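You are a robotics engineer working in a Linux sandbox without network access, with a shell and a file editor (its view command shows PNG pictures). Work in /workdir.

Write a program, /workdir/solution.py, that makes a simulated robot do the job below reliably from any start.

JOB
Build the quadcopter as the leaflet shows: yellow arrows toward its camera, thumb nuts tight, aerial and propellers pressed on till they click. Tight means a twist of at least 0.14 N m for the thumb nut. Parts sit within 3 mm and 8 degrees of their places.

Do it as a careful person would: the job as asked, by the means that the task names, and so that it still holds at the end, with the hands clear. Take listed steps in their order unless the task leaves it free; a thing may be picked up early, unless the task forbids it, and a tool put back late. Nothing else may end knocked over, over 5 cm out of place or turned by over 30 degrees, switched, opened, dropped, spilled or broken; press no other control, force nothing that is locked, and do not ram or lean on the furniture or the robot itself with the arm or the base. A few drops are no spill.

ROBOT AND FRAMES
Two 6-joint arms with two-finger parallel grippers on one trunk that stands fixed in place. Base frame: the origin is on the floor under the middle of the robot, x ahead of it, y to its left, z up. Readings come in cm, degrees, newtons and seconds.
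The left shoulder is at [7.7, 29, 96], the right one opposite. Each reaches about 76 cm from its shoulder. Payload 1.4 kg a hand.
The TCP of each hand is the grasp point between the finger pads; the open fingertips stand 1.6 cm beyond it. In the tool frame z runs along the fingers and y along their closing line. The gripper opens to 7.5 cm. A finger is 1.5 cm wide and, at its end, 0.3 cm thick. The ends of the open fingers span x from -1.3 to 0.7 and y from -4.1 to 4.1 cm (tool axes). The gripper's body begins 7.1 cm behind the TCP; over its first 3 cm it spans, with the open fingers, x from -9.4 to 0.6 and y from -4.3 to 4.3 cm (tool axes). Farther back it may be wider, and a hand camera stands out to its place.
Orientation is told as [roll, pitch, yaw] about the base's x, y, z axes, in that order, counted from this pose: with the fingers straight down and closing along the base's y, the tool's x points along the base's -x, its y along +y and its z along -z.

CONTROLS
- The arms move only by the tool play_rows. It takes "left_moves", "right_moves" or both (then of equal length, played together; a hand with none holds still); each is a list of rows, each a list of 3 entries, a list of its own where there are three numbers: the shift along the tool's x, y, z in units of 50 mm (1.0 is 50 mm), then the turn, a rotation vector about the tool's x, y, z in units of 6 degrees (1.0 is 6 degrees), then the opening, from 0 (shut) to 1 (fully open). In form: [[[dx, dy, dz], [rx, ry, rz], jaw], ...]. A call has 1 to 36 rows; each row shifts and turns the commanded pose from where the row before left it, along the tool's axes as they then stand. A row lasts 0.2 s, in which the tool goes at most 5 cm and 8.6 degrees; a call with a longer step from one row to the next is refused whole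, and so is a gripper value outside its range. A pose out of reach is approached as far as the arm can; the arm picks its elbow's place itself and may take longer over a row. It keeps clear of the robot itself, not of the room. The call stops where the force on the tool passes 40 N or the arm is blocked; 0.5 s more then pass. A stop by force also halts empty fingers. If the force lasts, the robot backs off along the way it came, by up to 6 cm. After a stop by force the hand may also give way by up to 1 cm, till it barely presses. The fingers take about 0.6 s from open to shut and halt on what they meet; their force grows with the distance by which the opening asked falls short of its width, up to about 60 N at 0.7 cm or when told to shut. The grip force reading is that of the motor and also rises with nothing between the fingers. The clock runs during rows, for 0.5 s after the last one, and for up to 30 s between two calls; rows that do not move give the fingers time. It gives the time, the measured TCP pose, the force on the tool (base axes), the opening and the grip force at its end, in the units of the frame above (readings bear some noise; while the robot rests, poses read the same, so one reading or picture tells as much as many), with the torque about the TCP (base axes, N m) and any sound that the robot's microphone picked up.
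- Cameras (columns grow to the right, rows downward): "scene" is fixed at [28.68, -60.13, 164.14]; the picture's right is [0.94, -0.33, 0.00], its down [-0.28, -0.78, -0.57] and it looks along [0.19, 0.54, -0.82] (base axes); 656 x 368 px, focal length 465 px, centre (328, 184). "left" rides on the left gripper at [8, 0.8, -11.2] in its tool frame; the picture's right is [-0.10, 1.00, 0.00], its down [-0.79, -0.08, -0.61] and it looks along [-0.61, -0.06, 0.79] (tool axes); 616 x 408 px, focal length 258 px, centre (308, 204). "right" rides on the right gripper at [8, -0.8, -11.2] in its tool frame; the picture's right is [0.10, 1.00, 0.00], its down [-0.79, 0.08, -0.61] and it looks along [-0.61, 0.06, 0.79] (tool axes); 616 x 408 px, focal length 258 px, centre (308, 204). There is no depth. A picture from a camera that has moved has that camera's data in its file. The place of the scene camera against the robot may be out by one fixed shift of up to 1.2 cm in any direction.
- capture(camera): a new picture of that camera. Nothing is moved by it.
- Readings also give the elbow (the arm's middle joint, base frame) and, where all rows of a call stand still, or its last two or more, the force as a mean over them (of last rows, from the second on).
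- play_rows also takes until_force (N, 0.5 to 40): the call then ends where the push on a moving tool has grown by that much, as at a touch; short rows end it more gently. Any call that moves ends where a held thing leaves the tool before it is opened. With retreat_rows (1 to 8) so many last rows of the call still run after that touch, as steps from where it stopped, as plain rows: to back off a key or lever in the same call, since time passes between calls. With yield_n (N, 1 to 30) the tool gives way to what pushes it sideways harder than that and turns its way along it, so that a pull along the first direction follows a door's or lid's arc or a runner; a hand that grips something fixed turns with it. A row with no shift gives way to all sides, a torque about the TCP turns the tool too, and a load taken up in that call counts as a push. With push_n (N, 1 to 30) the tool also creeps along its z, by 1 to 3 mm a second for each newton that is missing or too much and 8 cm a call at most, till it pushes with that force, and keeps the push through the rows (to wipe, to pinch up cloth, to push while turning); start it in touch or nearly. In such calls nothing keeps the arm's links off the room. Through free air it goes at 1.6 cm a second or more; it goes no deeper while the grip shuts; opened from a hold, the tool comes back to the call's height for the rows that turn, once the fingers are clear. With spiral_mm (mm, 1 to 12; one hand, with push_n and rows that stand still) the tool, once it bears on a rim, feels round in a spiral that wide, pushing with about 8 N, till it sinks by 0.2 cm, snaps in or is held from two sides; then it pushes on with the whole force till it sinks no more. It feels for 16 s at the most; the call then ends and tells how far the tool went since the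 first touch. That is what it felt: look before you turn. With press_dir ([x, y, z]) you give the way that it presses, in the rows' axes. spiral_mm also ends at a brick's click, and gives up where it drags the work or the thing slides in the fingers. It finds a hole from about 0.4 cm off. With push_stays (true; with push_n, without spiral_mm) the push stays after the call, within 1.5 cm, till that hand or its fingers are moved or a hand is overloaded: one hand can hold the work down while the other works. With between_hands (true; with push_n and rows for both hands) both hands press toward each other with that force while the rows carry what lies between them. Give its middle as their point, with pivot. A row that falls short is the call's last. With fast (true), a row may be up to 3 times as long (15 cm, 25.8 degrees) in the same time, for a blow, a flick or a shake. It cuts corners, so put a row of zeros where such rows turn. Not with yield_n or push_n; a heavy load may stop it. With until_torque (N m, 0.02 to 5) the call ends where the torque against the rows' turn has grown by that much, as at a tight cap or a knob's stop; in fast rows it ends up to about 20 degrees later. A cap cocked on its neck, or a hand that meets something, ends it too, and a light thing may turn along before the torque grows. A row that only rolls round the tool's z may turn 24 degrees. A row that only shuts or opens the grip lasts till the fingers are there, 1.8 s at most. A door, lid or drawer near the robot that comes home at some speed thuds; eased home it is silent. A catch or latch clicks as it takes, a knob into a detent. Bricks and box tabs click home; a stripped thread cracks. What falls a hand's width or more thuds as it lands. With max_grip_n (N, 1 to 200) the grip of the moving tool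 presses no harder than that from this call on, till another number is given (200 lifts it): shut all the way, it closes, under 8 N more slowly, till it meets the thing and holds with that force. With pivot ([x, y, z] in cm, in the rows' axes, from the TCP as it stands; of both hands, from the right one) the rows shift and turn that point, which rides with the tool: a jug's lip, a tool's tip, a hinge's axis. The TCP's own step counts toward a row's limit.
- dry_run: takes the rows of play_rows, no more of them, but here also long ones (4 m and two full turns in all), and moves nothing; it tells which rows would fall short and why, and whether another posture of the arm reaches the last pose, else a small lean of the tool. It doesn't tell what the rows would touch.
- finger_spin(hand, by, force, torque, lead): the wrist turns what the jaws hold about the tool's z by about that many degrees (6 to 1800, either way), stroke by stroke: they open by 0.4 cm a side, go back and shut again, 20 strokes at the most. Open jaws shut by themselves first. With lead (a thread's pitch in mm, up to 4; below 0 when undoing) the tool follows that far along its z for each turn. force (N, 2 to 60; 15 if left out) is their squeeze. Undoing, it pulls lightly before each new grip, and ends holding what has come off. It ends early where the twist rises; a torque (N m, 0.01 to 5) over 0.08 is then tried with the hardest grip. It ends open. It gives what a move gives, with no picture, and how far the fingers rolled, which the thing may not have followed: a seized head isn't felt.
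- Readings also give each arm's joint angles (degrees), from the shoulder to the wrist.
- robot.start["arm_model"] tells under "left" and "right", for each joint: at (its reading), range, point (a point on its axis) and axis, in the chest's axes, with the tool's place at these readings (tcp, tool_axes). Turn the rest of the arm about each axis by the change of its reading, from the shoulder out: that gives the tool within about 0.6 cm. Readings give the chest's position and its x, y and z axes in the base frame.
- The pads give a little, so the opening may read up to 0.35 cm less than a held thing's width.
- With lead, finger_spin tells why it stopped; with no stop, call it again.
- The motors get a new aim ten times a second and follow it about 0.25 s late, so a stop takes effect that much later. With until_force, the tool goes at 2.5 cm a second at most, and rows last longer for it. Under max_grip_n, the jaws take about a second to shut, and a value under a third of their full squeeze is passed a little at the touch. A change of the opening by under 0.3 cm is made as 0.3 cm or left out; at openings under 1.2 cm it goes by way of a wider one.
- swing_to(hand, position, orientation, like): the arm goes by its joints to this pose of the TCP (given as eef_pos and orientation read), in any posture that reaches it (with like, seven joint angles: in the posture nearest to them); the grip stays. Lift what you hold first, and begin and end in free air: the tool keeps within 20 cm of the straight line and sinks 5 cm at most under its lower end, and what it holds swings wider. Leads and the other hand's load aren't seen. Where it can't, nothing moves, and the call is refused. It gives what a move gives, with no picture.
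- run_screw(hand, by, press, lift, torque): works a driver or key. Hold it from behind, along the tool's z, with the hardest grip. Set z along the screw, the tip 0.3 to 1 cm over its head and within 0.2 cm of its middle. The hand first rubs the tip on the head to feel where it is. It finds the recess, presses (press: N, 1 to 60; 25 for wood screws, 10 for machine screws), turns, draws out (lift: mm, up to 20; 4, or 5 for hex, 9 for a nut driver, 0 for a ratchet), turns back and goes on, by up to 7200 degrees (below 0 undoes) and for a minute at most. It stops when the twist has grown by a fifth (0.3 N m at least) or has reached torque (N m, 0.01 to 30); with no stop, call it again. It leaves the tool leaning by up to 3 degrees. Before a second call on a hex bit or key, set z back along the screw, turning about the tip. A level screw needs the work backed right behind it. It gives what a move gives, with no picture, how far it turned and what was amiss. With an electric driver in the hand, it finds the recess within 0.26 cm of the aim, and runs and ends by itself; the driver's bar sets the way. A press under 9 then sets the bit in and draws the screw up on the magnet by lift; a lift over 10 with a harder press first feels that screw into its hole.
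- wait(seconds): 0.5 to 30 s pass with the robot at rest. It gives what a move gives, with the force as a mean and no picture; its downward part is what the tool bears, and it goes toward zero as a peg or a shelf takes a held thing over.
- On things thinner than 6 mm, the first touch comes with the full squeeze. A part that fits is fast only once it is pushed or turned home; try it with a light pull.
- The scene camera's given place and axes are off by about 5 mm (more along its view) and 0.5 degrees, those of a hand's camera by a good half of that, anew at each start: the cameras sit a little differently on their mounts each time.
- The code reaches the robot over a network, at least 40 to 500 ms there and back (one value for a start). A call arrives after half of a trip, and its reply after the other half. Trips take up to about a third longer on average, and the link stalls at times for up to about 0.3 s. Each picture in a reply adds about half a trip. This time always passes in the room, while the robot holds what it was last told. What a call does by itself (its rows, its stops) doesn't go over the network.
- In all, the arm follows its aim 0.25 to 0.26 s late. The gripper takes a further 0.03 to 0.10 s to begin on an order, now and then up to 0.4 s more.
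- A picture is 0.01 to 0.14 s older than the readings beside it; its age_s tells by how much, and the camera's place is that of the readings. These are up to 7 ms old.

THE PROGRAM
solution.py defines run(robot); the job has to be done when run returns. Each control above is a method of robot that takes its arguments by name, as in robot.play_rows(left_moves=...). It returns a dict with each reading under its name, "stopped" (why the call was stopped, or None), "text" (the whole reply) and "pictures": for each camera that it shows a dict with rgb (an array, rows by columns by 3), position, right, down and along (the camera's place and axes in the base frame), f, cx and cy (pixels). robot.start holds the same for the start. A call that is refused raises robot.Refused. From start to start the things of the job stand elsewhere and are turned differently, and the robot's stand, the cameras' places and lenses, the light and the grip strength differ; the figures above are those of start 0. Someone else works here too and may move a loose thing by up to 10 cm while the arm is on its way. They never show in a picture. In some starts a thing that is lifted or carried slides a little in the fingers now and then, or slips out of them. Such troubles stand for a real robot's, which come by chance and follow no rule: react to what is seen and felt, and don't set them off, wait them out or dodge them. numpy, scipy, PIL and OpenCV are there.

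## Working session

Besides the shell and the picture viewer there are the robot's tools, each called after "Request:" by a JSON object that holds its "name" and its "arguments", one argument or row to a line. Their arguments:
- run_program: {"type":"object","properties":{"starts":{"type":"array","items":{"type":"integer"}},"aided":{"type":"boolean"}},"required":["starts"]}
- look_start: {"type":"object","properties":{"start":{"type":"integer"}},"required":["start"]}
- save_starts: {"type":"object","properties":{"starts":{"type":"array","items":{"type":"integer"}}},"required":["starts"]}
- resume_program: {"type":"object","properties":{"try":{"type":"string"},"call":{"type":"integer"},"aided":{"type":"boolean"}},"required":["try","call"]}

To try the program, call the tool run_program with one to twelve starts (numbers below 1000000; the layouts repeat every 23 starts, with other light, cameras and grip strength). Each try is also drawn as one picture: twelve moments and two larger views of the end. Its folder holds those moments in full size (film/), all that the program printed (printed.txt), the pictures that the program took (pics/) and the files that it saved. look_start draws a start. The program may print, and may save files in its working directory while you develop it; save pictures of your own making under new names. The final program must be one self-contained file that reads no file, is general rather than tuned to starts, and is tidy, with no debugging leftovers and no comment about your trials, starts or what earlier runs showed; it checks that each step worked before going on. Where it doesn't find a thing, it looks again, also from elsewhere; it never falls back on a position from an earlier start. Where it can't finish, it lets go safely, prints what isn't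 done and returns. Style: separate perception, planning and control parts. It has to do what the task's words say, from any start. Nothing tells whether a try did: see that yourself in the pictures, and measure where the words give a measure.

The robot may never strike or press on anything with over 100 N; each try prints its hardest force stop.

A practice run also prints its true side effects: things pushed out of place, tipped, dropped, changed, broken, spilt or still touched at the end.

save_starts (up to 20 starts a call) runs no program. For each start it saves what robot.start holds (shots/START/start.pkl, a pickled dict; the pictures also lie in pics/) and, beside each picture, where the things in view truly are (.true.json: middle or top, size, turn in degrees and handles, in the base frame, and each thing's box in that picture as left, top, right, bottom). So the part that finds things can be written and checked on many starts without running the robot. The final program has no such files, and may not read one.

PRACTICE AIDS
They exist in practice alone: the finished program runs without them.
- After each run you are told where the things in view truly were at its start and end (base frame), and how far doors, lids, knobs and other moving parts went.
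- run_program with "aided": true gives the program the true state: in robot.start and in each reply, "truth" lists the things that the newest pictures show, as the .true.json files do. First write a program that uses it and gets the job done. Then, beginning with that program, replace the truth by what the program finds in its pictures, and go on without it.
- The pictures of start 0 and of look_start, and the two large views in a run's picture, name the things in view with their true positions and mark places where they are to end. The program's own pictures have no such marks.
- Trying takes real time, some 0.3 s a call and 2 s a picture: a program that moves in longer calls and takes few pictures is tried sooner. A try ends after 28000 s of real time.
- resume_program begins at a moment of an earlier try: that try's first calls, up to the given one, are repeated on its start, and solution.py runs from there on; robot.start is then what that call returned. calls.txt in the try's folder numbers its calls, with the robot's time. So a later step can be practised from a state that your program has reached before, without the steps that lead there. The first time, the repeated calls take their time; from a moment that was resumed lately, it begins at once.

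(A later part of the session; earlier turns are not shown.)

```bash
cd /workdir; cat src/30_kinematics.py src/40_views.py src/45_fit.py
```

```text
# ====================================================================================== kinematics

SIDES = ("left", "right")
FINGERS_DOWN = np.diag([-1.0, 1.0, -1.0])
MOVING_JOINTS = [0, 1, 3, 4, 5, 6]


def read_pose(reply, side):
    spin = Rotation.from_euler("xyz", reply[side + "_orientation"], degrees=True).as_matrix()
    return pose(spin @ FINGERS_DOWN, reply[side + "_eef_pos"])


def read_joints(reply, side):
    return rad(reply[side + "_joint angles"])[MOVING_JOINTS]


def lens_pose(picture):
    axes = np.array([picture["right"], picture["down"], picture["along"]]).T
    return pose(Rotation.from_matrix(axes).as_matrix(), picture["position"])


class Chain:
    """One arm's joints, and the calibration that leads from its readings to where it truly is.

    The calibration holds six joint offsets, the give of four joints under the hand's weight, and the
    steps from the stated to the true place of the camera on the hand and of the arm in the room.
    """
    STRETCHED = rad([0, 90, 0, 0, 90, 0])
    USUAL = np.r_[np.zeros(6), rad([0.008, 0.0, 0.035, 0.04]), np.zeros(12)]
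    SPREAD = np.r_[rad([1, 1.5, 1.5, 2.5, 2, 2]), rad([0.01, 0.01, 0.03, 0.04]),
                   [0.25] * 3, rad([0.3] * 3), [0.8] * 3, rad([1.0] * 3)]

    def __init__(self, start, side):
        model = start["arm_model"][side]
        chest = pose(np.array(start["chest axes"]).T, start["chest position"])
        self.side, self.sign = side, 1 if side == "left" else -1
        self.rest = rad(model["at"])[MOVING_JOINTS]
        self.limits = rad(model["range"])[MOVING_JOINTS]
        self.points = apply(chest, np.array(model["point"])[MOVING_JOINTS])
        self.axes = unit(np.array(model["axis"])[MOVING_JOINTS] @ chest[:3, :3].T)
        self.tool = chest @ pose(Rotation.from_matrix(np.array(model["tool_axes"]).T).as_matrix(), model["tcp"])
        self.mount = inverse(read_pose(start, side)) @ lens_pose(start["pictures"][side])
        self.calibration = self.USUAL.copy()
        tool, points, _ = self.forward(self.STRETCHED)
        self.foot = np.r_[points[0, :2], points[1, 2]]
        upper, fore = points[2] - points[1], points[3] - points[2]
        wrist = np.array([points[4, 0], points[5, 1], points[5, 2]])
        self.lengths = points[1, 0] - points[0, 0], norm(upper), norm(fore), wrist[0] - points[3, 0]
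        self.crook = math.atan2(fore[2], fore[0])
        self.wrist = apply(inverse(tool), wrist)

    def forward(self, joints):
        """The tool's pose, and a point on and the direction of each joint's axis."""
        t, points, axes = np.eye(4), [], []
        for i in range(6):
            t = t @ turn(self.axes[i], joints[..., i] - self.rest[i], self.points[i])
            points.append(apply(t, self.points[i]))
            axes.append(t[..., :3, :3] @ self.axes[i])
        return t @ self.tool, np.stack(points, -2), np.stack(axes, -2)

    def _solve(self, tool):
        """The true joint angles for tool poses, and how much longer the arm could stretch there."""
        step, upper, fore, hand = self.lengths
        tool = inverse(self.placement()) @ tool
        x, y, z = np.moveaxis(apply(tool, self.wrist) - self.foot, -1, 0)
        out = np.hypot(x, y)
        across = (x[..., None] * tool[..., 1, :3] - y[..., None] * tool[..., 0, :3]) / out[..., None]
        pitch = np.arctan2(-tool[..., 2, 2], (x * tool[..., 0, 2] + y * tool[..., 1, 2]) / out)
        out, up = out - step - hand * np.cos(pitch), z + hand * np.sin(pitch)
        span = np.hypot(out, up)
        bend = np.arccos(np.clip((span ** 2 - upper ** 2 - fore ** 2) / (2 * upper * fore), -1, 1))
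        shoulder = np.arctan2(out, up) - np.arctan2(fore * np.sin(bend), upper + fore * np.cos(bend))
        elbow = bend + self.crook
        joints = [-self.sign * np.arctan2(y, x), shoulder, elbow, wrap(pitch + np.pi / 2 - shoulder - elbow),
                  np.pi / 2 + self.sign * np.arcsin(np.clip(across[..., 2], -1, 1)),
                  self.sign * np.arctan2(-across[..., 0], across[..., 1])]
        return np.stack(joints, -1), upper + fore - span

    def _loads(self, joints):
        """The lever of the hand's weight about the four joints that give under it."""
        tool, points, axes = self.forward(joints)
        lever = apply(tool, [-3, 0, -9])[..., None, :] - points
        return np.sum(axes * np.cross(lever, -Z), -1)[..., 1:5]

    def slack(self, joints):
        """True joint angles less the read ones."""
        error = np.zeros(np.shape(joints)) + self.calibration[:6]
        error[..., 1:5] += self.calibration[6:10] * self._loads(joints)
        return error

    def joints_for(self, tool):
        """The joint readings at which the tool truly has these poses."""
        true = self._solve(tool)[0]
        return true - self.slack(true)

    def room(self, tool):
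        """How far the tool can move at these poses before the arm meets a limit (below 0: out of reach)."""
        true, spare = self._solve(tool)
        joints = true - self.calibration[:6]
        to_limit = np.minimum(joints - self.limits[:, 0], self.limits[:, 1] - joints).min(-1) - rad(1)
        to_straight = joints[..., 2] - self.crook - rad(12)
        return np.minimum(np.minimum(spare - 0.25, 10 * to_straight), 20 * to_limit)

    def command_for(self, tool):
        """The poses that the arm reads when its tool truly has these."""
        joints = self.joints_for(tool)
        return self.forward(joints)[0] @ inverse(self.true_tool(joints)) @ tool

    def jacobian(self, joints):
        """The shift of the TCP and the turn of the tool, in the base frame, for each joint's turn."""
        tool, points, axes = self.forward(joints)
        return np.hstack([np.cross(axes, tool[:3, 3] - points), axes]).T

    def true_tool(self, joints):
        return self.placement() @ self.forward(joints + self.slack(joints))[0]

    def corrected(self, read, joints):
        """The true pose of the tool when it reads so."""
        return self.true_tool(joints) @ inverse(self.forward(joints)[0]) @ read

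    def true_mount(self):
        return self.mount @ nudge(self.calibration[10:16])

    def placement(self):
        return shift(*self.foot) @ nudge(self.calibration[16:]) @ shift(*-self.foot)

    def sensitivity(self, joints):
        """The motion of the tool in the base frame for each value of the calibration."""
        _, points, axes = self.forward(joints + self.slack(joints))
        motion = adjoint(self.placement()) @ np.hstack([np.cross(points, axes), axes]).T
        whole = adjoint(self.placement() @ shift(*self.foot))
        return np.hstack([motion, motion[:, 1:5] * self._loads(joints), np.zeros((6, 6)), whole])


class Stance:
    """One arm at rest: its readings, and where its tool and its lens truly are.

    The fix is the small step in the tool's axes that pictures have shown beyond the calibration.
    """

    def __init__(self, chain, read, joints, width, fix=np.eye(4)):
        self.chain, self.side, self.read, self.joints, self.width, self.fix = chain, chain.side, read, joints, width, fix
        self.refresh()

    def refresh(self):
        self.tool = self.chain.corrected(self.read, self.joints) @ self.fix
        self.lens = self.tool @ self.chain.true_mount()

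    def tool_rates(self):
        return self.chain.sensitivity(self.joints)

    def lens_rates(self):
        rates = self.tool_rates()
        rates[:, 10:16] = adjoint(self.lens)
        return rates


# ============================================================================ perception: pictures

@functools.cache
def material_table():
    """How likely each material is, for every colour in steps of 1/36 of the mat's."""
    red, green, blue = (np.indices((64, 64, 64), np.float32).reshape(3, -1) + 0.5) / 36
    lightness = (red + green + blue) / 3
    tint = ((2 * red - green - blue) / 6 ** 0.5 + 1j * (green - blue) / 2 ** 0.5) / (lightness + 0.15)
    noise, table = 0.02 + 0.012 / (lightness + 0.1), []
    for hue, spread, saturations, lightnesses in COLOURS.values():
        turned = tint * np.exp(-1j * rad(hue))
        nearest = np.clip(turned.real, *saturations)
        misfit = (((turned.real - nearest) / (noise + 0.2 * saturations[0])) ** 2
                  + (turned.imag / (noise + rad(spread) * nearest)) ** 2
                  + ((lightness - np.clip(lightness, *lightnesses)) / 0.06) ** 2)
        table.append((1 + misfit / 4) ** -2)
    table = np.array(table + [0 * lightness], np.float32)
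    return (table / (table.sum(0) + 0.05)).T.copy()


def shares(colours, materials):
    """How likely it is that colours, relative to the mat's, are of these materials."""
    steps = np.minimum(colours * 36, 63).astype(np.int32)
    return material_table()[steps[..., 0] * 4096 + steps[..., 1] * 64 + steps[..., 2], materials]


class View:
    """A picture from a hand's camera, with the stances of both arms when it was taken."""

    def __init__(self, picture, side, stances):
        self.rgb, self.side, self.stances, self.stance = picture["rgb"], side, stances, stances[side]
        self.focal, self.centre = picture["f"], np.array([picture["cx"], picture["cy"]]) - 0.5
        self.size = np.array(self.rgb.shape[1::-1])
        self.mat_colour = np.array([160, 172, 188], np.float32)

    @property
    def eye(self):
        return self.stance.lens[:3, 3]

    def refresh(self):
        for stance in self.stances.values():
            stance.refresh()

    def project(self, points):
        """The pixels of points and their distances along the view."""
        local = (points - self.eye) @ self.stance.lens[:3, :3]
        return self.centre + self.focal * local[..., :2] / np.maximum(local[..., 2:], 0.5), local[..., 2]

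    def rays(self, pixels):
        flat = (np.asarray(pixels, float) - self.centre) / self.focal
        return unit(np.concatenate([flat, np.ones_like(flat[..., :1])], -1) @ self.stance.lens[:3, :3].T)

    def on_level(self, pixels, height):
        rays = self.rays(pixels)
        return self.eye + rays * ((height - self.eye[2]) / np.minimum(rays[..., 2], -1e-3))[..., None]

    def covers(self, pixels, border=2):
        return np.all((pixels > border) & (pixels < self.size - 1 - border), -1)

    def pixel_rates(self, points):
        """The change of the pixels of points with their motion (n x 2 x 3)."""
        axes = self.stance.lens[:3, :3]
        local = (points - self.eye) @ axes
        depth = np.maximum(local[:, 2], 0.5)
        rates = np.zeros((len(points), 2, 3))
        rates[:, 0, 0] = rates[:, 1, 1] = 1
        rates[:, :, 2] = -local[:, :2] / depth[:, None]
        return rates @ axes.T * (self.focal / depth)[:, None, None]

    def colours(self, pixels):
        """The colours at rows of pixels, relative to the mat's."""
        found = cv2.remap(self.rgb, pixels.astype(np.float32), None, cv2.INTER_LINEAR, borderMode=cv2.BORDER_REPLICATE)
        return found / self.mat_colour

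    def clear_of_hand(self):
        """A mask of the pixels that the camera's own hand can't cover."""
        mask = np.full(self.rgb.shape[:2], 255, np.uint8)
        outline = np.array([[-73, -49], [77, -49], [207, 86], [172, 204], [-158, 204], [-193, 91]]) + self.centre
        return cv2.fillPoly(mask, [outline.astype(np.int32)], 0)


class Unknowns:
    """What a least-squares fit may change: bodies with their beliefs, stances and calibrations.

    A belief is a pose, and the information on a step from it.
    """
    FIX_SPREAD = np.r_[[0.1] * 3, rad([0.2] * 3)]

    def __init__(self, beliefs, stances, chains):
        self.beliefs, self.stances, self.chains = beliefs, list(dict.fromkeys(stances)), chains
        self.slots, self.size, self.information = {}, 0, None
        for thing in [*beliefs, *self.stances, *chains]:
            width = len(Chain.USUAL) if isinstance(thing, Chain) else 6
            self.slots[thing], self.size = slice(self.size, self.size + width), self.size + width

    def rates(self, links):
        """The motion for each unknown, from pairs of a thing and the motion for each of its values."""
        rates = np.zeros((6, self.size))
        for thing, rate in links:
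            if thing in self.slots:
                rates[:, self.slots[thing]] += rate
        return rates

    def priors(self):
        for body, (mean, information) in self.beliefs.items():
            yield body, information, offset(body.pose, mean)
        for stance in self.stances:
            yield stance, np.diag(self.FIX_SPREAD ** -2), offset(stance.fix, np.eye(4))
        for chain in self.chains:
            yield chain, np.diag(Chain.SPREAD ** -2), Chain.USUAL - chain.calibration

    def solve(self, normal, right):
        """Adds what is believed to the normal equations, and makes the step that they ask for."""
        for thing, information, way in self.priors():
            normal[self.slots[thing], self.slots[thing]] += information
            right[self.slots[thing]] += information @ way
        self.information, step = normal, np.linalg.solve(normal, right)
        for body in self.beliefs:
            body.pose = body.pose @ nudge(step[self.slots[body]])
        for chain in self.chains:
            chain.calibration += step[self.slots[chain]]
        for stance in self.stances:
            stance.fix = stance.fix @ nudge(step[self.slots[stance]])
            stance.refresh()
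        return step

    def spread(self, body):
        """The covariance of a step from the body's fitted pose."""
        return np.linalg.inv(self.information)[self.slots[body], self.slots[body]]


def match_features(views):
    """Follows small features from picture to picture: rows of (view, feature, column, row)."""
    finder, found = cv2.SIFT_create(1200, contrastThreshold=0.02), []
    for view in views:
        keys, marks = finder.detectAndCompute(cv2.cvtColor(view.rgb, cv2.COLOR_RGB2GRAY), view.clear_of_hand())
        found.append((np.array([key.pt for key in keys]) - 0.25, np.sqrt(marks / marks.sum(1, keepdims=True))))
    leader = {}

    def root(key):
        while leader.setdefault(key, key) != key:
            key = leader[key]
        return key

    for i, j in itertools.combinations(range(len(views)), 2):
        likeness = found[i][1] @ found[j][1].T
        best = likeness.argmax(1)
        second, first = np.sqrt(np.maximum(2 - 2 * np.partition(likeness, -2, axis=1)[:, -2:], 0)).T
        a = np.flatnonzero((first < 0.75 * second) & (likeness.argmax(0)[best] == np.arange(len(best))))
        rays_a, rays_b = views[i].rays(found[i][0][a]), views[j].rays(found[j][0][best[a]])
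        across = np.cross(unit(views[j].eye - views[i].eye), rays_a)
        a = a[np.abs(np.sum(across * rays_b, 1)) < 0.15]
        if len(a) < 12:
            continue
        flat = [(found[k][0][rows] - views[k].centre) / views[k].focal for k, rows in ((i, a), (j, best[a]))]
        essential, agree = cv2.findEssentialMat(*flat, np.eye(3), cv2.USAC_ACCURATE, 0.999, 1 / views[i].focal)
        if essential is not None and agree.sum() >= 12:
            for k in a[agree.ravel() > 0]:
                leader[root((i, k))] = root((j, best[k]))
    tracks = {}
    for key in list(leader):
        tracks.setdefault(root(key), []).append(key)
    tracks = [t for t in tracks.values() if len({i for i, _ in t}) == len(t)]
    return np.array([(i, n, *found[i][0][k]) for n, track in enumerate(tracks) for i, k in track])


def calibrate_on_features(views, chains):
    """Finds the arms' calibration that lets the rays to each matched feature meet."""
    rows = match_features(views)
    which, track, pixels = rows[:, 0].astype(int), rows[:, 1].astype(int), rows[:, 2:]
    groups = [np.flatnonzero(which == i) for i in range(len(views))]
    per_track = functools.partial(np.add.reduceat, indices=np.flatnonzero(np.diff(track, prepend=-1)))
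    rays, eyes = np.zeros((2, len(rows), 3))
    for view, group in zip(views, groups):
        rays[group], eyes[group] = view.rays(pixels[group]), view.eye
    across = 1.003 * np.eye(3) - rays[:, :, None] * rays[:, None]
    points = np.linalg.solve(per_track(across), per_track(across @ (eyes + 50 * rays)[..., None]))[..., 0]
    unknowns = Unknowns({}, [view.stance for view in views], list(chains.values()))
    for tolerance in np.maximum(25 * 0.8 ** np.arange(22), 0.8):
        by_point, by_unknown = np.zeros((len(rows), 2, 3)), np.zeros((len(rows), 2, unknowns.size + 1))
        for view, group in zip(views, groups):
            at, stance = points[track[group]], view.stance
            seen, depths = view.project(at)
            misses = pixels[group] - seen
            weights = ((depths > 5) / np.hypot(tolerance, norm(misses, axis=1)))[:, None, None]
            by_point[group] = rates = view.pixel_rates(at) * weights
            motions = unknowns.rates([(stance, adjoint(stance.tool)), (stance.chain, stance.lens_rates())])
            by_unknown[group] = np.concatenate([np.concatenate([-rates, rates @ skew(at)], 2) @ motions, misses[..., None] * weights], 2)
        own, shared = (per_track(np.swapaxes(by_point, 1, 2) @ other) for other in (by_point, by_unknown))
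        solved = np.linalg.solve(own * (1 + 1e-4 * np.eye(3)) + 1e-4 * np.eye(3), shared)
        flat, shared_flat, solved_flat = (a.reshape(-1, unknowns.size + 1) for a in (by_unknown, shared, solved))
        system = flat.T @ flat - shared_flat.T @ solved_flat
        points += solved[..., -1] - solved[..., :-1] @ unknowns.solve(system[:-1, :-1], system[:-1, -1])


# ======================================================================= perception: fitting shapes

class Body:
    """A shape in the scene. Its pose is in the base frame, or in the tool's if a hand carries it."""

    def __init__(self, shape, at, carrier=None, kind=None):
        self.shape, self.pose, self.carrier, self.kind, self.failures = shape, at, carrier, kind, 0

    @property
    def middle(self):
        return apply(self.pose, self.shape.middle)

    def belief(self, shift_spread, turn_spread):
        """That the body's middle is about where it is, and the body turned about as it is.

        The spreads are in cm and degrees, for all or for each of the axes in which the pose is given.
        """
        rates = adjoint(pose(self.pose[:3, :3]) @ shift(*-self.shape.middle))
        information = np.diag(np.r_[np.ones(3) * shift_spread, np.ones(3) * rad(turn_spread)] ** -2.0)
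        return self.pose, rates.T @ information @ rates

    def seen_at(self, view):
        return view.stances[self.carrier].tool @ self.pose if self.carrier else self.pose


def hand_bodies(stance):
    fingers = [Body(shape, shift(y=side * stance.width / 2), stance.side) for shape, side in zip(FINGERS, (1, -1))]
    return fingers + [Body(PALM, np.eye(4), stance.side)]


class Stage:
    """The bodies that one view may show, the hands among them, for casting its rays."""

    def __init__(self, view, bodies):
        self.view = view
        self.bodies = list(bodies) + [body for stance in view.stances.values() for body in hand_bodies(stance)]
        self.poses = np.array([body.seen_at(view) for body in self.bodies])
        towards = np.array([apply(at, body.shape.middle) for at, body in zip(self.poses, self.bodies)]) - view.eye
        self.distances, self.bearings = norm(towards, axis=1), unit(towards)
        self.radii = np.array([body.shape.radius for body in self.bodies])
        share = self.radii / self.distances
        self.cones = np.where(share < 1, np.sqrt(np.maximum(1 - share ** 2, 0)), -1)

    def cast(self, pixels, farthest=np.inf, without=None):
        """For the rays through pixels: the range, the body's number, the material and the normal met."""
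        rays, count = self.view.rays(pixels), len(pixels)
        ranges, met = np.full(count, np.inf), np.full(count, -1)
        materials, normals = np.zeros(count, int), np.tile(Z, (count, 1))
        within = (rays @ self.bearings.T >= self.cones) & (self.distances - self.radii < farthest)
        for k in np.flatnonzero(within.any(0)):
            if self.bodies[k] is without:
                continue
            rows, shape, at = np.flatnonzero(within[:, k]), self.bodies[k].shape, self.poses[k]
            found, faces = shape.cast(apply(inverse(at), self.view.eye), rays[rows] @ at[:3, :3])
            nearer = found < ranges[rows]
            rows, faces = rows[nearer], faces[nearer]
            ranges[rows], met[rows] = found[nearer], k
            materials[rows], normals[rows] = shape.materials[faces], shape.normals[faces] @ at[:3, :3].T
        return ranges, met, materials, normals


class Outline:
    """Points on the edges of a body that a view shows, and where across them the picture has an edge."""
    STEP = 0.5

    def __init__(self, stage, body, reach):
        view, shape = stage.view, body.shape
        number = stage.bodies.index(body)
        at = stage.poses[number]
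        self.view, self.body = view, body
        self.offsets = np.arange(-reach, reach + 0.01, self.STEP)
        facing = (shape.normals @ apply(inverse(at), view.eye) > shape.levels)[shape.edge_faces]
        rows = np.flatnonzero((facing[:, 0] != facing[:, 1]) | (facing[:, 0] & shape.edge_creases))
        pixels, depths = view.project(apply(at, shape.edge_points[rows]))
        rows = rows[view.covers(pixels, 3) & (depths > 3)]
        self.rows = rows[:0]
        if len(rows) < 4:
            return
        points = apply(at, shape.edge_points[rows])
        along = (view.pixel_rates(points) @ (shape.edge_tangents[rows] @ at[:3, :3].T)[..., None])[..., 0]
        covered = np.cumsum(np.minimum(norm(along, axis=1) * shape.edge_lengths[rows], 2.5))
        spacing = max(2.5, covered[-1] / 400)
        picked = np.flatnonzero(np.diff(np.floor(covered / spacing), prepend=0) > 0)
        rows, points, across = rows[picked], points[picked], unit(along[picked, ::-1] * [1, -1])
        pixels, distances = view.project(points)[0], norm(points - view.eye, axis=1)
        flanks = stage.cast(np.vstack([pixels - 0.9 * across, pixels + 0.9 * across]))
        ranges, met, materials, normals = [np.stack(np.split(values, 2)) for values in flanks]
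        own = (met == number) & (np.abs(ranges - distances) < 0.15 + 0.02 * distances)
        hidden = (met != number) & (ranges < distances - 0.3)
        plain = (materials[0] == materials[1]) & (np.sum(normals[0] * normals[1], 1) > 0.8)
        shown = own.any(0) & ~hidden.any(0) & ~plain
        self.rows, self.pixels, self.across = rows[shown], pixels[shown], across[shown]
        self.materials = materials[:, shown]
        if len(self.rows):
            self._measure()

    def _measure(self):
        """Finds the colour steps across the edges, and rates them by the materials on their two sides."""
        reach = self.offsets[-1] + 1.5
        line = np.arange(-reach, reach + 0.01, self.STEP)
        colours = self.view.colours(self.pixels[:, None] + line[:, None] * self.across[:, None])
        size = norm(colours[:, 5:-1] - colours[:, 1:-5], axis=2)
        before, here, after = size[:, :-2], size[:, 1:-1], size[:, 2:]
        bend = np.minimum(before - 2 * here + after, -1e-6)
        self.places = self.offsets[1:-1] + self.STEP * np.clip((before - after) / (2 * bend), -1, 1)
        first, second = [shares(colours, materials[:, None]) for materials in self.materials]
        self.clear = self.materials[0] != self.materials[1]
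        contrast = np.clip((first - second)[:, 1:-7] - (first - second)[:, 7:-1], 0.04, 1)
        alike = np.where(self.materials[0, :, None] == MIXED, 0.4, 0.6 * first[:, 1:-7] * first[:, 7:-1])
        self.ratings = ((here >= before) & (here > after)) * here ** 2 / (here ** 2 + 0.2 ** 2)
        self.ratings *= np.where(self.clear[:, None], contrast, alike)

    def misses(self, tolerance):
        """The body's edge points, how far the picture's edges lie from them, and the trust in each."""
        points = apply(self.body.seen_at(self.view), self.body.shape.edge_points[self.rows])
        drift = np.sum((self.view.project(points)[0] - self.pixels) * self.across, 1)
        gaps = self.places - drift[:, None]
        shares = self.ratings * np.exp(-0.5 * (gaps / tolerance) ** 2)
        total = shares.sum(1)
        return points, np.sum(shares * gaps, 1) / (total + 1e-9), total / (total + 0.15)

    def equations(self, tolerance):
        """Normal equations for a small motion of the body against the lens, in the base frame."""
        points, gaps, trust = self.misses(tolerance)
        pull = np.sum(self.view.pixel_rates(points) * self.across[..., None], 1)
        rates = np.hstack([pull, np.cross(points, pull)])
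        weighted = rates.T * trust * np.where(self.clear, 1, 0.3) / max(tolerance, 0.8) ** 2
        return weighted @ rates, weighted @ gaps


class Fit:
    """Moves the unknowns till the edges of the free bodies and the marks lie on those of the pictures."""

    def __init__(self, views, bodies, unknowns, marks=()):
        self.views, self.bodies, self.unknowns = views, bodies, unknowns
        self.marks = list(dict.fromkeys([*unknowns.beliefs, *marks]))
        self.outlines = []

    def run(self, *reaches):
        """Each reach is how many pixels from the expected edges one round searches."""
        for reach in reaches:
            stages = [Stage(view, self.bodies) for view in self.views]
            outlines = [Outline(stage, body, reach) for stage in stages for body in self.marks]
            self.outlines = [outline for outline in outlines if len(outline.rows) >= 4]
            for tolerance in np.geomspace(reach / 2, max(reach / 8, 0.7), 5):
                self._step(tolerance)
        return self

    def _rates(self, outline):
        """The motion of an outline's body against the lens, for each unknown."""
        view, body = outline.view, outline.body
        links = [(view.stance, -adjoint(view.stance.tool)), (body, adjoint(body.seen_at(view)))]
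        if body.carrier:
            links.append((view.stances[body.carrier], adjoint(view.stances[body.carrier].tool)))
        if self.unknowns.chains:
            links.append((view.stance.chain, -view.stance.lens_rates()))
            if body.carrier:
                links.append((view.stances[body.carrier].chain, view.stances[body.carrier].tool_rates()))
        return self.unknowns.rates(links)

    def _step(self, tolerance):
        normal, right = np.zeros((self.unknowns.size,) * 2), np.zeros(self.unknowns.size)
        for outline in self.outlines:
            (square, pull), rates = outline.equations(tolerance), self._rates(outline)
            used = np.flatnonzero(rates.any(0))
            normal[np.ix_(used, used)] += rates[:, used].T @ square @ rates[:, used]
            right += rates.T @ pull
        self.unknowns.solve(normal, right)
```

```bash
cd /workdir; cat src/50_find.py src/55_scene.py
```

```text
# ======================================================================== perception: finding parts

def silhouette(view, bodies, margin=2):
    """A mask of the pixels that these bodies cover, and a margin round them."""
    mask = np.zeros(view.rgb.shape[:2], np.uint8)
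    for body in bodies:
        for solid in body.shape.solids:
            pixels, depths = view.project(apply(body.seen_at(view), solid.corners))
            if depths.max() > 1:
                cv2.fillConvexPoly(mask, cv2.convexHull(np.round(pixels).astype(np.int32)), 1)
    return cv2.dilate(mask, np.ones((2 * margin + 1,) * 2, np.uint8)) > 0


def clear_of_hands(view):
    return ~silhouette(view, [body for stance in view.stances.values() for body in hand_bodies(stance)])


def take_mat_colour(view, bare):
    """Sets a view's white balance from points of bare mat; tells if it shows enough of them."""
    pixels, depths = view.project(bare)
    columns, rows = pixels[view.covers(pixels) & (depths > 1) & (norm(bare - view.eye, axis=1) < 50)].astype(int).T
    colours = view.rgb[rows, columns][clear_of_hands(view)[rows, columns]]
    if len(colours) >= 40:
        view.mat_colour = np.median(colours, axis=0).astype(np.float32)
    return len(colours) >= 40


def grid(xs, ys, zs):
    return np.stack(np.meshgrid(xs, ys, zs, indexing="ij"), -1)


def beyond_mat(mat, points):
    """How far points lie beyond the mat's edge; what lies beyond its near edge counts three times."""
    x, y, _ = apply(inverse(mat.pose), points).T
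    return np.maximum(np.maximum(x - mat.shape.high[0], 3 * (mat.shape.low[0] - x)), np.abs(y) - mat.shape.high[1])


class Evidence:
    """For cells of space: in what share of the views each material shows where the cell is.

    The layer of the mixed material holds how much the views count. Wide white fields are left out.
    """
    CELL = 0.4

    def __init__(self, views, low, high):
        self.low = np.array(low, float)
        self.cells = grid(*(np.arange(a, b + 0.01, self.CELL) for a, b in zip(low, high)))
        points = self.cells.reshape(-1, 3)
        self.sums, self.sources = np.zeros((len(points), len(MATERIALS)), np.float32), []
        for view in views:
            layers = cv2.GaussianBlur(shares(view.rgb / view.mat_colour, slice(None)), (5, 5), 0.9)
            layers[..., MIXED] = 1
            layers = (layers * 255 * clear_of_hands(view)[..., None]).astype(np.uint8).reshape(-1, len(MATERIALS))
            pixels, depths = view.project(points)
            rows = np.flatnonzero(view.covers(pixels, 0) & (depths > 3)).astype(np.int32)
            pixels = np.round(pixels[rows]).astype(np.int32) @ np.array([1, view.size[0]], np.int32)
            weights = ((25 / np.maximum(norm(points[rows] - view.eye, axis=1), 15)) ** 2 / 255).astype(np.float32)[:, None]
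            self.sums[rows] += layers[pixels] * weights
            self.sources.append((view, layers, rows, pixels, weights))
        self._share_out()

    def _share_out(self):
        self.shares = (self.sums / (self.sums[:, MIXED:] + 0.15)).T.reshape(-1, *self.cells.shape[:3]).copy()
        self.shares[WHITE] = ndimage.white_tophat(self.shares[WHITE], (13, 13, 1))

    def at(self, points, materials):
        places = (points - self.low) / self.CELL
        layers = np.broadcast_to(materials, places.shape[:-1])
        return ndimage.map_coordinates(self.shares, [layers, *np.moveaxis(places, -1, 0)], order=1, mode="nearest")

    def explain(self, *bodies):
        """Takes out of the evidence the pixels that known bodies cover."""
        for view, layers, rows, pixels, weights in self.sources:
            covered = silhouette(view, bodies, 1).ravel()
            hit = np.flatnonzero(covered[pixels])
            self.sums[rows[hit]] -= layers[pixels[hit]] * weights[hit]
            layers[covered] = 0
        self._share_out()

    def suggest(self, kind, count, mat, lifts):
        """The likeliest poses of a kind of part, best first."""
        template = template_of(kind)
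        poses = np.array([at for rest in kind.rests for at in self._proposals(template, rest, mat, lifts)])
        if not len(poses):
            return []
        poses = first = self._distinct(kind, poses, self.rate(template, poses), count, 0.7, 20)
        random, middle = np.random.default_rng(0), shift(*kind.shape.middle)
        for size in np.geomspace(0.4, 0.08, 12):
            steps = random.normal(size=(24, 6)) * size * np.r_[[1] * 3, [1 / max(kind.shape.radius, 4)] * 3]
            steps[0] = 0
            trials = poses[:, None] @ middle @ pose(Rotation.from_rotvec(steps[:, 3:]).as_matrix(), steps[:, :3]) @ inverse(middle)
            scores = self.rate(template, trials.reshape(-1, 4, 4)).reshape(len(poses), -1)
            scores -= 2 / kind.shape.radius * angle_between(trials[..., 2, :3], first[:, None, 2, :3]) ** 2
            poses = trials[np.arange(len(poses)), scores.argmax(1)]
        return self._distinct(kind, poses, scores.max(1), count, 0.4, 10)

    @staticmethod
    def _distinct(kind, poses, scores, count, distance, degrees):
        """The best poses, of which none are alike and only a few stand for the same place."""
        kept = []
        for at in poses[np.argsort(-scores)]:
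            crowd = [other for other in kept if abs(at[2, 2] - other[2, 2]) < 0.5 and kind.alike(at, other, 0.7 * kind.shape.radius, 181)]
            if len(crowd) < 1 + kind.shape.radius and not any(kind.alike(at, other, distance, degrees) for other in crowd):
                kept.append(at)
            if len(kept) == count:
                break
        return np.array(kept)

    def _proposals(self, template, rest, mat, lifts):
        """For each bearing of a part that lies so, the places where the cells have its materials."""
        kind, size = template.kind, np.array(self.shares.shape[1:])
        points, materials, weights, anchor, mark = template.upper_side(rest)
        seeds = self.cells[:, :, 0][self.shares[mark].max(-1) > 0.25] * [1, 1, 0]
        seeds = seeds[beyond_mat(mat, seeds) < (1 if mark == WHITE else 5)]
        upright = kind.is_round and abs(rest[2, 2]) > 0.99
        bearings = np.linspace(0, 2 * np.pi, 1 if upright else round(12 + 4 * kind.shape.radius), endpoint=False)
        strides = np.array([size[1] * size[2], size[2], 1])
        for lift in lifts if len(seeds) else []:
            places = seeds[self.at(seeds + (anchor[2] + lift) * Z, mark) > 0.2]
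            starts = np.round((places - self.low * [1, 1, 0]) / self.CELL).astype(int) @ strides
            for at in shift(z=lift) @ turn(Z, bearings) @ shift(*-anchor[:2]) if len(places) else []:
                steps = np.round((apply(at, points) - self.low * Z) / self.CELL).astype(int)
                steps[:, 2] = np.clip(steps[:, 2], 0, size[2] - 1)
                scores = self.shares.take(starts[:, None] + (steps @ strides + materials * size.prod()), mode="clip") @ weights
                for _ in range(12 if upright else 6):
                    if scores.max() > 0.2:
                        yield moved(at @ rest, places[scores.argmax()])
                        scores[norm(places - places[scores.argmax()], axis=1) < 2] = 0

    def rate(self, template, poses):
        """How much more of each of a part's materials the views show on it than round it, at these poses."""
        middles, points = apply(poses, template.kind.shape.middle), apply(poses, template.points).astype(np.float32)
        shown, counted = np.zeros((2, len(poses), 2, len(template.weights)), np.float32)
        for view, layers, *_ in self.sources:
            (pixels, depths), distances = view.project(middles), norm(middles - view.eye, axis=1)
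            rows = np.flatnonzero(view.covers(pixels, -10) & (depths > 3) & (distances < 48))
            towards = ((view.eye - middles[rows])[:, None] @ poses[rows, :3, :3])[:, 0]
            roles = template.roles[np.argmax(towards @ template.DIRECTIONS.T, 1)]
            pixels = view.project(points[rows])[0] + 0.5
            weights = roles * (view.covers(pixels, 0) * (25 / distances[rows, None]) ** 2 / 255)[:, None].astype(np.float32)
            cells = (pixels.astype(np.int32) @ np.array([1, view.size[0]], np.int32)) * len(MATERIALS)
            shown[rows] += (weights * layers.take(cells + template.materials, mode="clip")[:, None]) @ template.groups
            counted[rows] += (weights * layers.take(cells + MIXED, mode="clip")[:, None]) @ template.groups
        on, off = np.moveaxis(shown / (counted + 4), 1, 0)
        sunk = np.maximum(TABLE_TOP - apply(poses, template.kind.shape.corners[::3])[..., 2].min(1), 0)
        return (on - off) @ template.weights - 0.2 * sunk


class Template:
    """Points on and round the faces of each of a part's materials.

    The roles tell, for each direction of view, which of them show that material and which don't.
    """
    DIRECTIONS = unit(np.random.default_rng(0).normal(size=(240, 3)))

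    def __init__(self, kind):
        shape, random = kind.shape, np.random.default_rng(0)
        self.kind, self.skin = kind, shape.materials[shape.skin_faces]
        self.skin[np.bincount(self.skin)[self.skin] < 10] = MIXED
        own, areas = np.unique(self.skin[self.skin != MIXED], return_counts=True)
        self.weights = areas ** 0.3 / np.sum(areas ** 0.3)
        self.materials = np.repeat(own, (40 + 160 * self.weights).astype(int))
        self.points = np.array([random.choice(shape.skin_points[self.skin == material]) for material in self.materials])
        self.points[::2] += 0.7 * unit(random.normal(size=self.points[::2].shape))
        self.groups = (self.materials[:, None] == own).astype(np.float32)
        rays = np.repeat(-self.DIRECTIONS, len(self.points), 0)
        faces = shape.cast(np.tile(self.points, (len(self.DIRECTIONS), 1)) - 30 * rays, rays)[1]
        met = np.where(faces < 0, MAT, shape.materials[faces]).reshape(len(self.DIRECTIONS), -1)
        self.roles = np.stack([met == self.materials, (met != self.materials) & (met != MIXED)], 1)

    def upper_side(self, rest):
        """Points in the faces that show as the part lies so, with their materials and weights, and the
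        middle and the material of the most telling ones."""
        shape = self.kind.shape
        normals = shape.normals[shape.skin_faces]
        rows = np.flatnonzero((normals @ rest[2, :3] > -0.3) & (self.skin != MIXED))
        groups = {material: rows[self.skin[rows] == material] for material in np.unique(self.skin[rows])}
        rows = np.concatenate([group[::1 + len(group) // 40] for group in groups.values()])
        points, materials = apply(rest, shape.skin_points[rows] - 0.1 * normals[rows]), self.skin[rows]
        weights = np.bincount(materials)[materials] ** -1.0
        mark = YELLOW if YELLOW in groups else self.kind.colour
        telling = points[materials == mark]
        return points, materials, weights / weights.sum(), telling[norm(telling - telling.mean(0), axis=1).argmin()], mark


template_of = functools.cache(Template)


def shown_skin(stage, body, count=150):
    """Pixels and materials of points on a body's faces that a view shows, and their share of those facing it."""
    view, shape, at = stage.view, body.shape, body.seen_at(stage.view)
    towards = unit(apply(inverse(at), view.eye) - shape.skin_points)
    rows = np.flatnonzero(np.sum(towards * shape.normals[shape.skin_faces], 1) > 0.2)
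    rows = rows[::1 + len(rows) // count]
    points = apply(at, shape.skin_points[rows])
    pixels, depths = view.project(points)
    shown = view.covers(pixels) & (depths > 3)
    if shown.any():
        shown[shown] = stage.cast(pixels[shown])[0] > norm(points[shown] - view.eye, axis=1) - 0.2
    return pixels[shown], shape.materials[shape.skin_faces[rows[shown]]], shown.mean()


def views_of(body, views, bodies, count):
    """The views that show the body best."""
    merits = []
    for view in views:
        middle = apply(body.seen_at(view), body.shape.middle)
        pixel, depth = view.project(middle)
        near = depth > 3 and view.covers(pixel, -view.focal * body.shape.radius / depth)
        merits.append(shown_skin(Stage(view, bodies), body, 30)[2] / norm(middle - view.eye) if near else 0)
    return [views[k] for k in np.argsort(merits)[::-1][:count] if merits[k] > 0.25 * max(merits)]


def agreement(body, views, bodies):
    """How well the colours and the edges in the views bear the body out, from 0 to 1."""
    colours, materials, edges = [], [], []
    for view in views:
        stage = Stage(view, bodies)
        pixels, own, _ = shown_skin(stage, body)
        outline = Outline(stage, body, 2)
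        if len(pixels) and len(outline.rows):
            colours.append(shares(view.colours(pixels[None])[0], own))
            materials.append(own)
            edges.append(outline.misses(0.8)[2][outline.clear])
    if not colours:
        return 0.0
    colours, materials, edges = map(np.concatenate, (colours, materials, edges))
    known = materials != MIXED
    if not known.any() or not len(edges):
        return 0.0
    return float(np.average(colours[known], weights=np.bincount(materials)[materials[known]] ** -0.4) * edges.mean())


def clash(a, b):
    """Whether two bodies claim the same space. A part may rest on a holder, or be put over its pin."""
    if norm(a.middle - b.middle) > a.shape.radius + b.shape.radius:
        return False
    depths = [one.shape.depth(apply(inverse(one.pose) @ other.pose, other.shape.cloud)) for one, other in ((b, a), (a, b))]
    return max(np.mean(d > -0.1) for d in (depths if b.kind else depths[:1])) > 0.2


def find(kind, wanted, evidence, views, bodies, lifts=(-0.5, 0, 0.4, 0.8)):
    """Up to so many parts of a kind that the views show besides the known bodies, with their agreement."""
    tried, found = [], []
    for at in evidence.suggest(kind, 16 + 4 * wanted, bodies[0], lifts):
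        body = Body(kind.shape, at, kind=kind)
        sure = [other for score, other in found if score > 0.28]
        if len(sure) == wanted:
            break
        if any(clash(body, other) for other in sure):
            continue
        best = views_of(body, views, bodies + [body], 6)
        Fit(best, bodies + [body], Unknowns({body: body.belief(0.5, 10)}, [], [])).run(round(5 + kind.shape.radius), 8, 5, 3)
        if apply(body.pose, kind.shape.corners)[:, 2].min() > TABLE_TOP - 0.4:
            tried.append((agreement(body, best, bodies + [body]), body))
        found = []
        for score, body in sorted(tried, key=lambda item: -item[0]):
            if score > 0.15 and not any(clash(body, other) for other in bodies[1:] + [other for _, other in found]):
                found.append((score, body))
    found = found[:wanted]
    find.rest = [round(s, 2) for s, b in sorted(tried, key=lambda item: -item[0]) if not any(clash(b, o) for _, o in found)][:2]
    return found


def find_mat(views):
    """The mat, as the oblong of its size that holds the most of the colour at the middle of the table."""
    middle = grid(np.arange(42, 70.0), np.arange(-30, 31.0), [MAT_TOP]).reshape(-1, 3)
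    evidence = Evidence([view for view in views if take_mat_colour(view, middle)], (26, -66, MAT_TOP), (88, 66, MAT_TOP))
    field, found = evidence.shares[MAT, :, :, 0] + 2 * evidence.shares[WOOD, :, :, 0], []
    for bearing in rad(np.arange(-20, 21, 1.0)):
        corners = apply(turn(Z, bearing), MAT_SHAPE.corners)[:, 1::-1] / Evidence.CELL + 120
        oblong = cv2.fillConvexPoly(np.zeros((241, 241), np.float32), cv2.convexHull(np.round(corners).astype(np.int32)), 1)
        held = cv2.filter2D(field - 0.3, -1, oblong / oblong.sum(), borderType=cv2.BORDER_CONSTANT)
        found.append((held.max(), bearing, evidence.cells.reshape(-1, 3)[held.argmax()]))
    _, bearing, centre = max(found, key=lambda item: item[0])
    return Body(MAT_SHAPE, moved(turn(Z, bearing), centre))


class Scene:
    """What the pictures have shown: the mat and its holders, the drone so far, and the loose and carried parts."""

    def __init__(self, views, chains):
        self.chains = list(chains.values())
        calibrate_on_features(views, chains)
        self.mat, self.holders, self.built, self.loose, self.carried = find_mat(views), [], [], [], []
        self.bare = grid(np.arange(-16, 17.0), np.arange(-41, 42.0), [0]).reshape(-1, 3)
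        self.mat_colours = {}
        self.balance(views)
        Fit(views, self.bodies, Unknowns({self.mat: self.mat.belief(1.5, 2)}, [], [])).run(30, 24, 14, 8)
        self.calibrate(views, 8, 4)
        self.holders = [Body(shape, self.mat.pose @ at) for shape, at in HOLDERS]
        evidence = self.evidence(views)
        self.built = [body for _, body in find(BASE, 1, evidence, views, self.bodies, lifts=[0])]
        evidence.explain(*self.built)
        self.find_missing(evidence, views)
        self.calibrate(views, 4, 3)
        for base in self.built:
            base.pose = shift(*base.pose[:3, 3]) @ turn(Z, heading(base.pose[:3, 0]))

    @property
    def bodies(self):
        return [self.mat, *self.holders, *self.built, *self.loose, *self.carried]

    def missing(self, kind):
        return kind.count - sum(body.kind is kind for body in self.bodies)

    def balance(self, views):
        """Sets the white balance of views; one that shows too little of the mat gets that of its camera's last."""
        for view in views:
            if take_mat_colour(view, apply(self.mat.pose, self.bare)):
                self.mat_colours[view.side] = view.mat_colour
            view.mat_colour = self.mat_colours.get(view.side, view.mat_colour)

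    def calibrate(self, views, *reaches):
        """Fits the arms' calibration and all bodies at once, with the mat level at its height."""
        level = shift(*self.mat.pose[:2, 3], MAT_TOP) @ turn(Z, heading(self.mat.pose[:3, 0]))
        beliefs = {body: body.belief(0.5, 10) for body in self.bodies}
        beliefs[self.mat] = level, np.diag(np.array([3, 3, 0.005, 1e-4, 1e-4, 0.1]) ** -2)
        Fit(views, self.bodies, Unknowns(beliefs, [view.stance for view in views], self.chains)).run(*reaches)

    def evidence(self, views):
        """What the views show on and round the mat, besides the bodies that are known."""
        corners = apply(self.mat.pose, self.mat.shape.corners)
        evidence = Evidence(views, (*corners.min(0)[:2] - [4, 8], MAT_TOP - 0.2), (*corners.max(0)[:2] + 8, MAT_TOP + 4.6))
        evidence.explain(*self.bodies[1:])
        return evidence

    def find_missing(self, evidence, views):
        for kind in filter(self.missing, LOOSE_KINDS):
            for _, body in find(kind, self.missing(kind), evidence, views, self.bodies):
                self.loose.append(body)
                evidence.explain(body)

    def search(self, views):
        """Forgets the loose parts that these views don't bear out, and looks for all that are missing."""
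        for part in list(self.loose):
            best = views_of(part, views, self.bodies, 4)
            if best and self.refit(part, best, 0.3) < 0.12:
                self.loose.remove(part)
        self.find_missing(self.evidence(views), views)

    def refit(self, part, views, spread):
        """Fits a lying part that is about so far from where it is believed to be; tells how well it agrees."""
        belief = part.belief((spread, spread, 0.1), (3, 3, 40 * spread / part.shape.radius))
        Fit(views, self.bodies, Unknowns({part: belief}, [], [])).run(round(4 + 25 * spread), 7, 4)
        return agreement(part, views, self.bodies)

    def measure(self, beliefs, views, *reaches):
        """Fits parts together with the stances of the arms, by the drone as it stands; tells how well each agrees."""
        stances = [stance for view in views for stance in view.stances.values()]
        Fit(views, self.bodies, Unknowns(beliefs, stances, []), self.built).run(*reaches)
        return [agreement(part, views, self.bodies) for part in beliefs]
```

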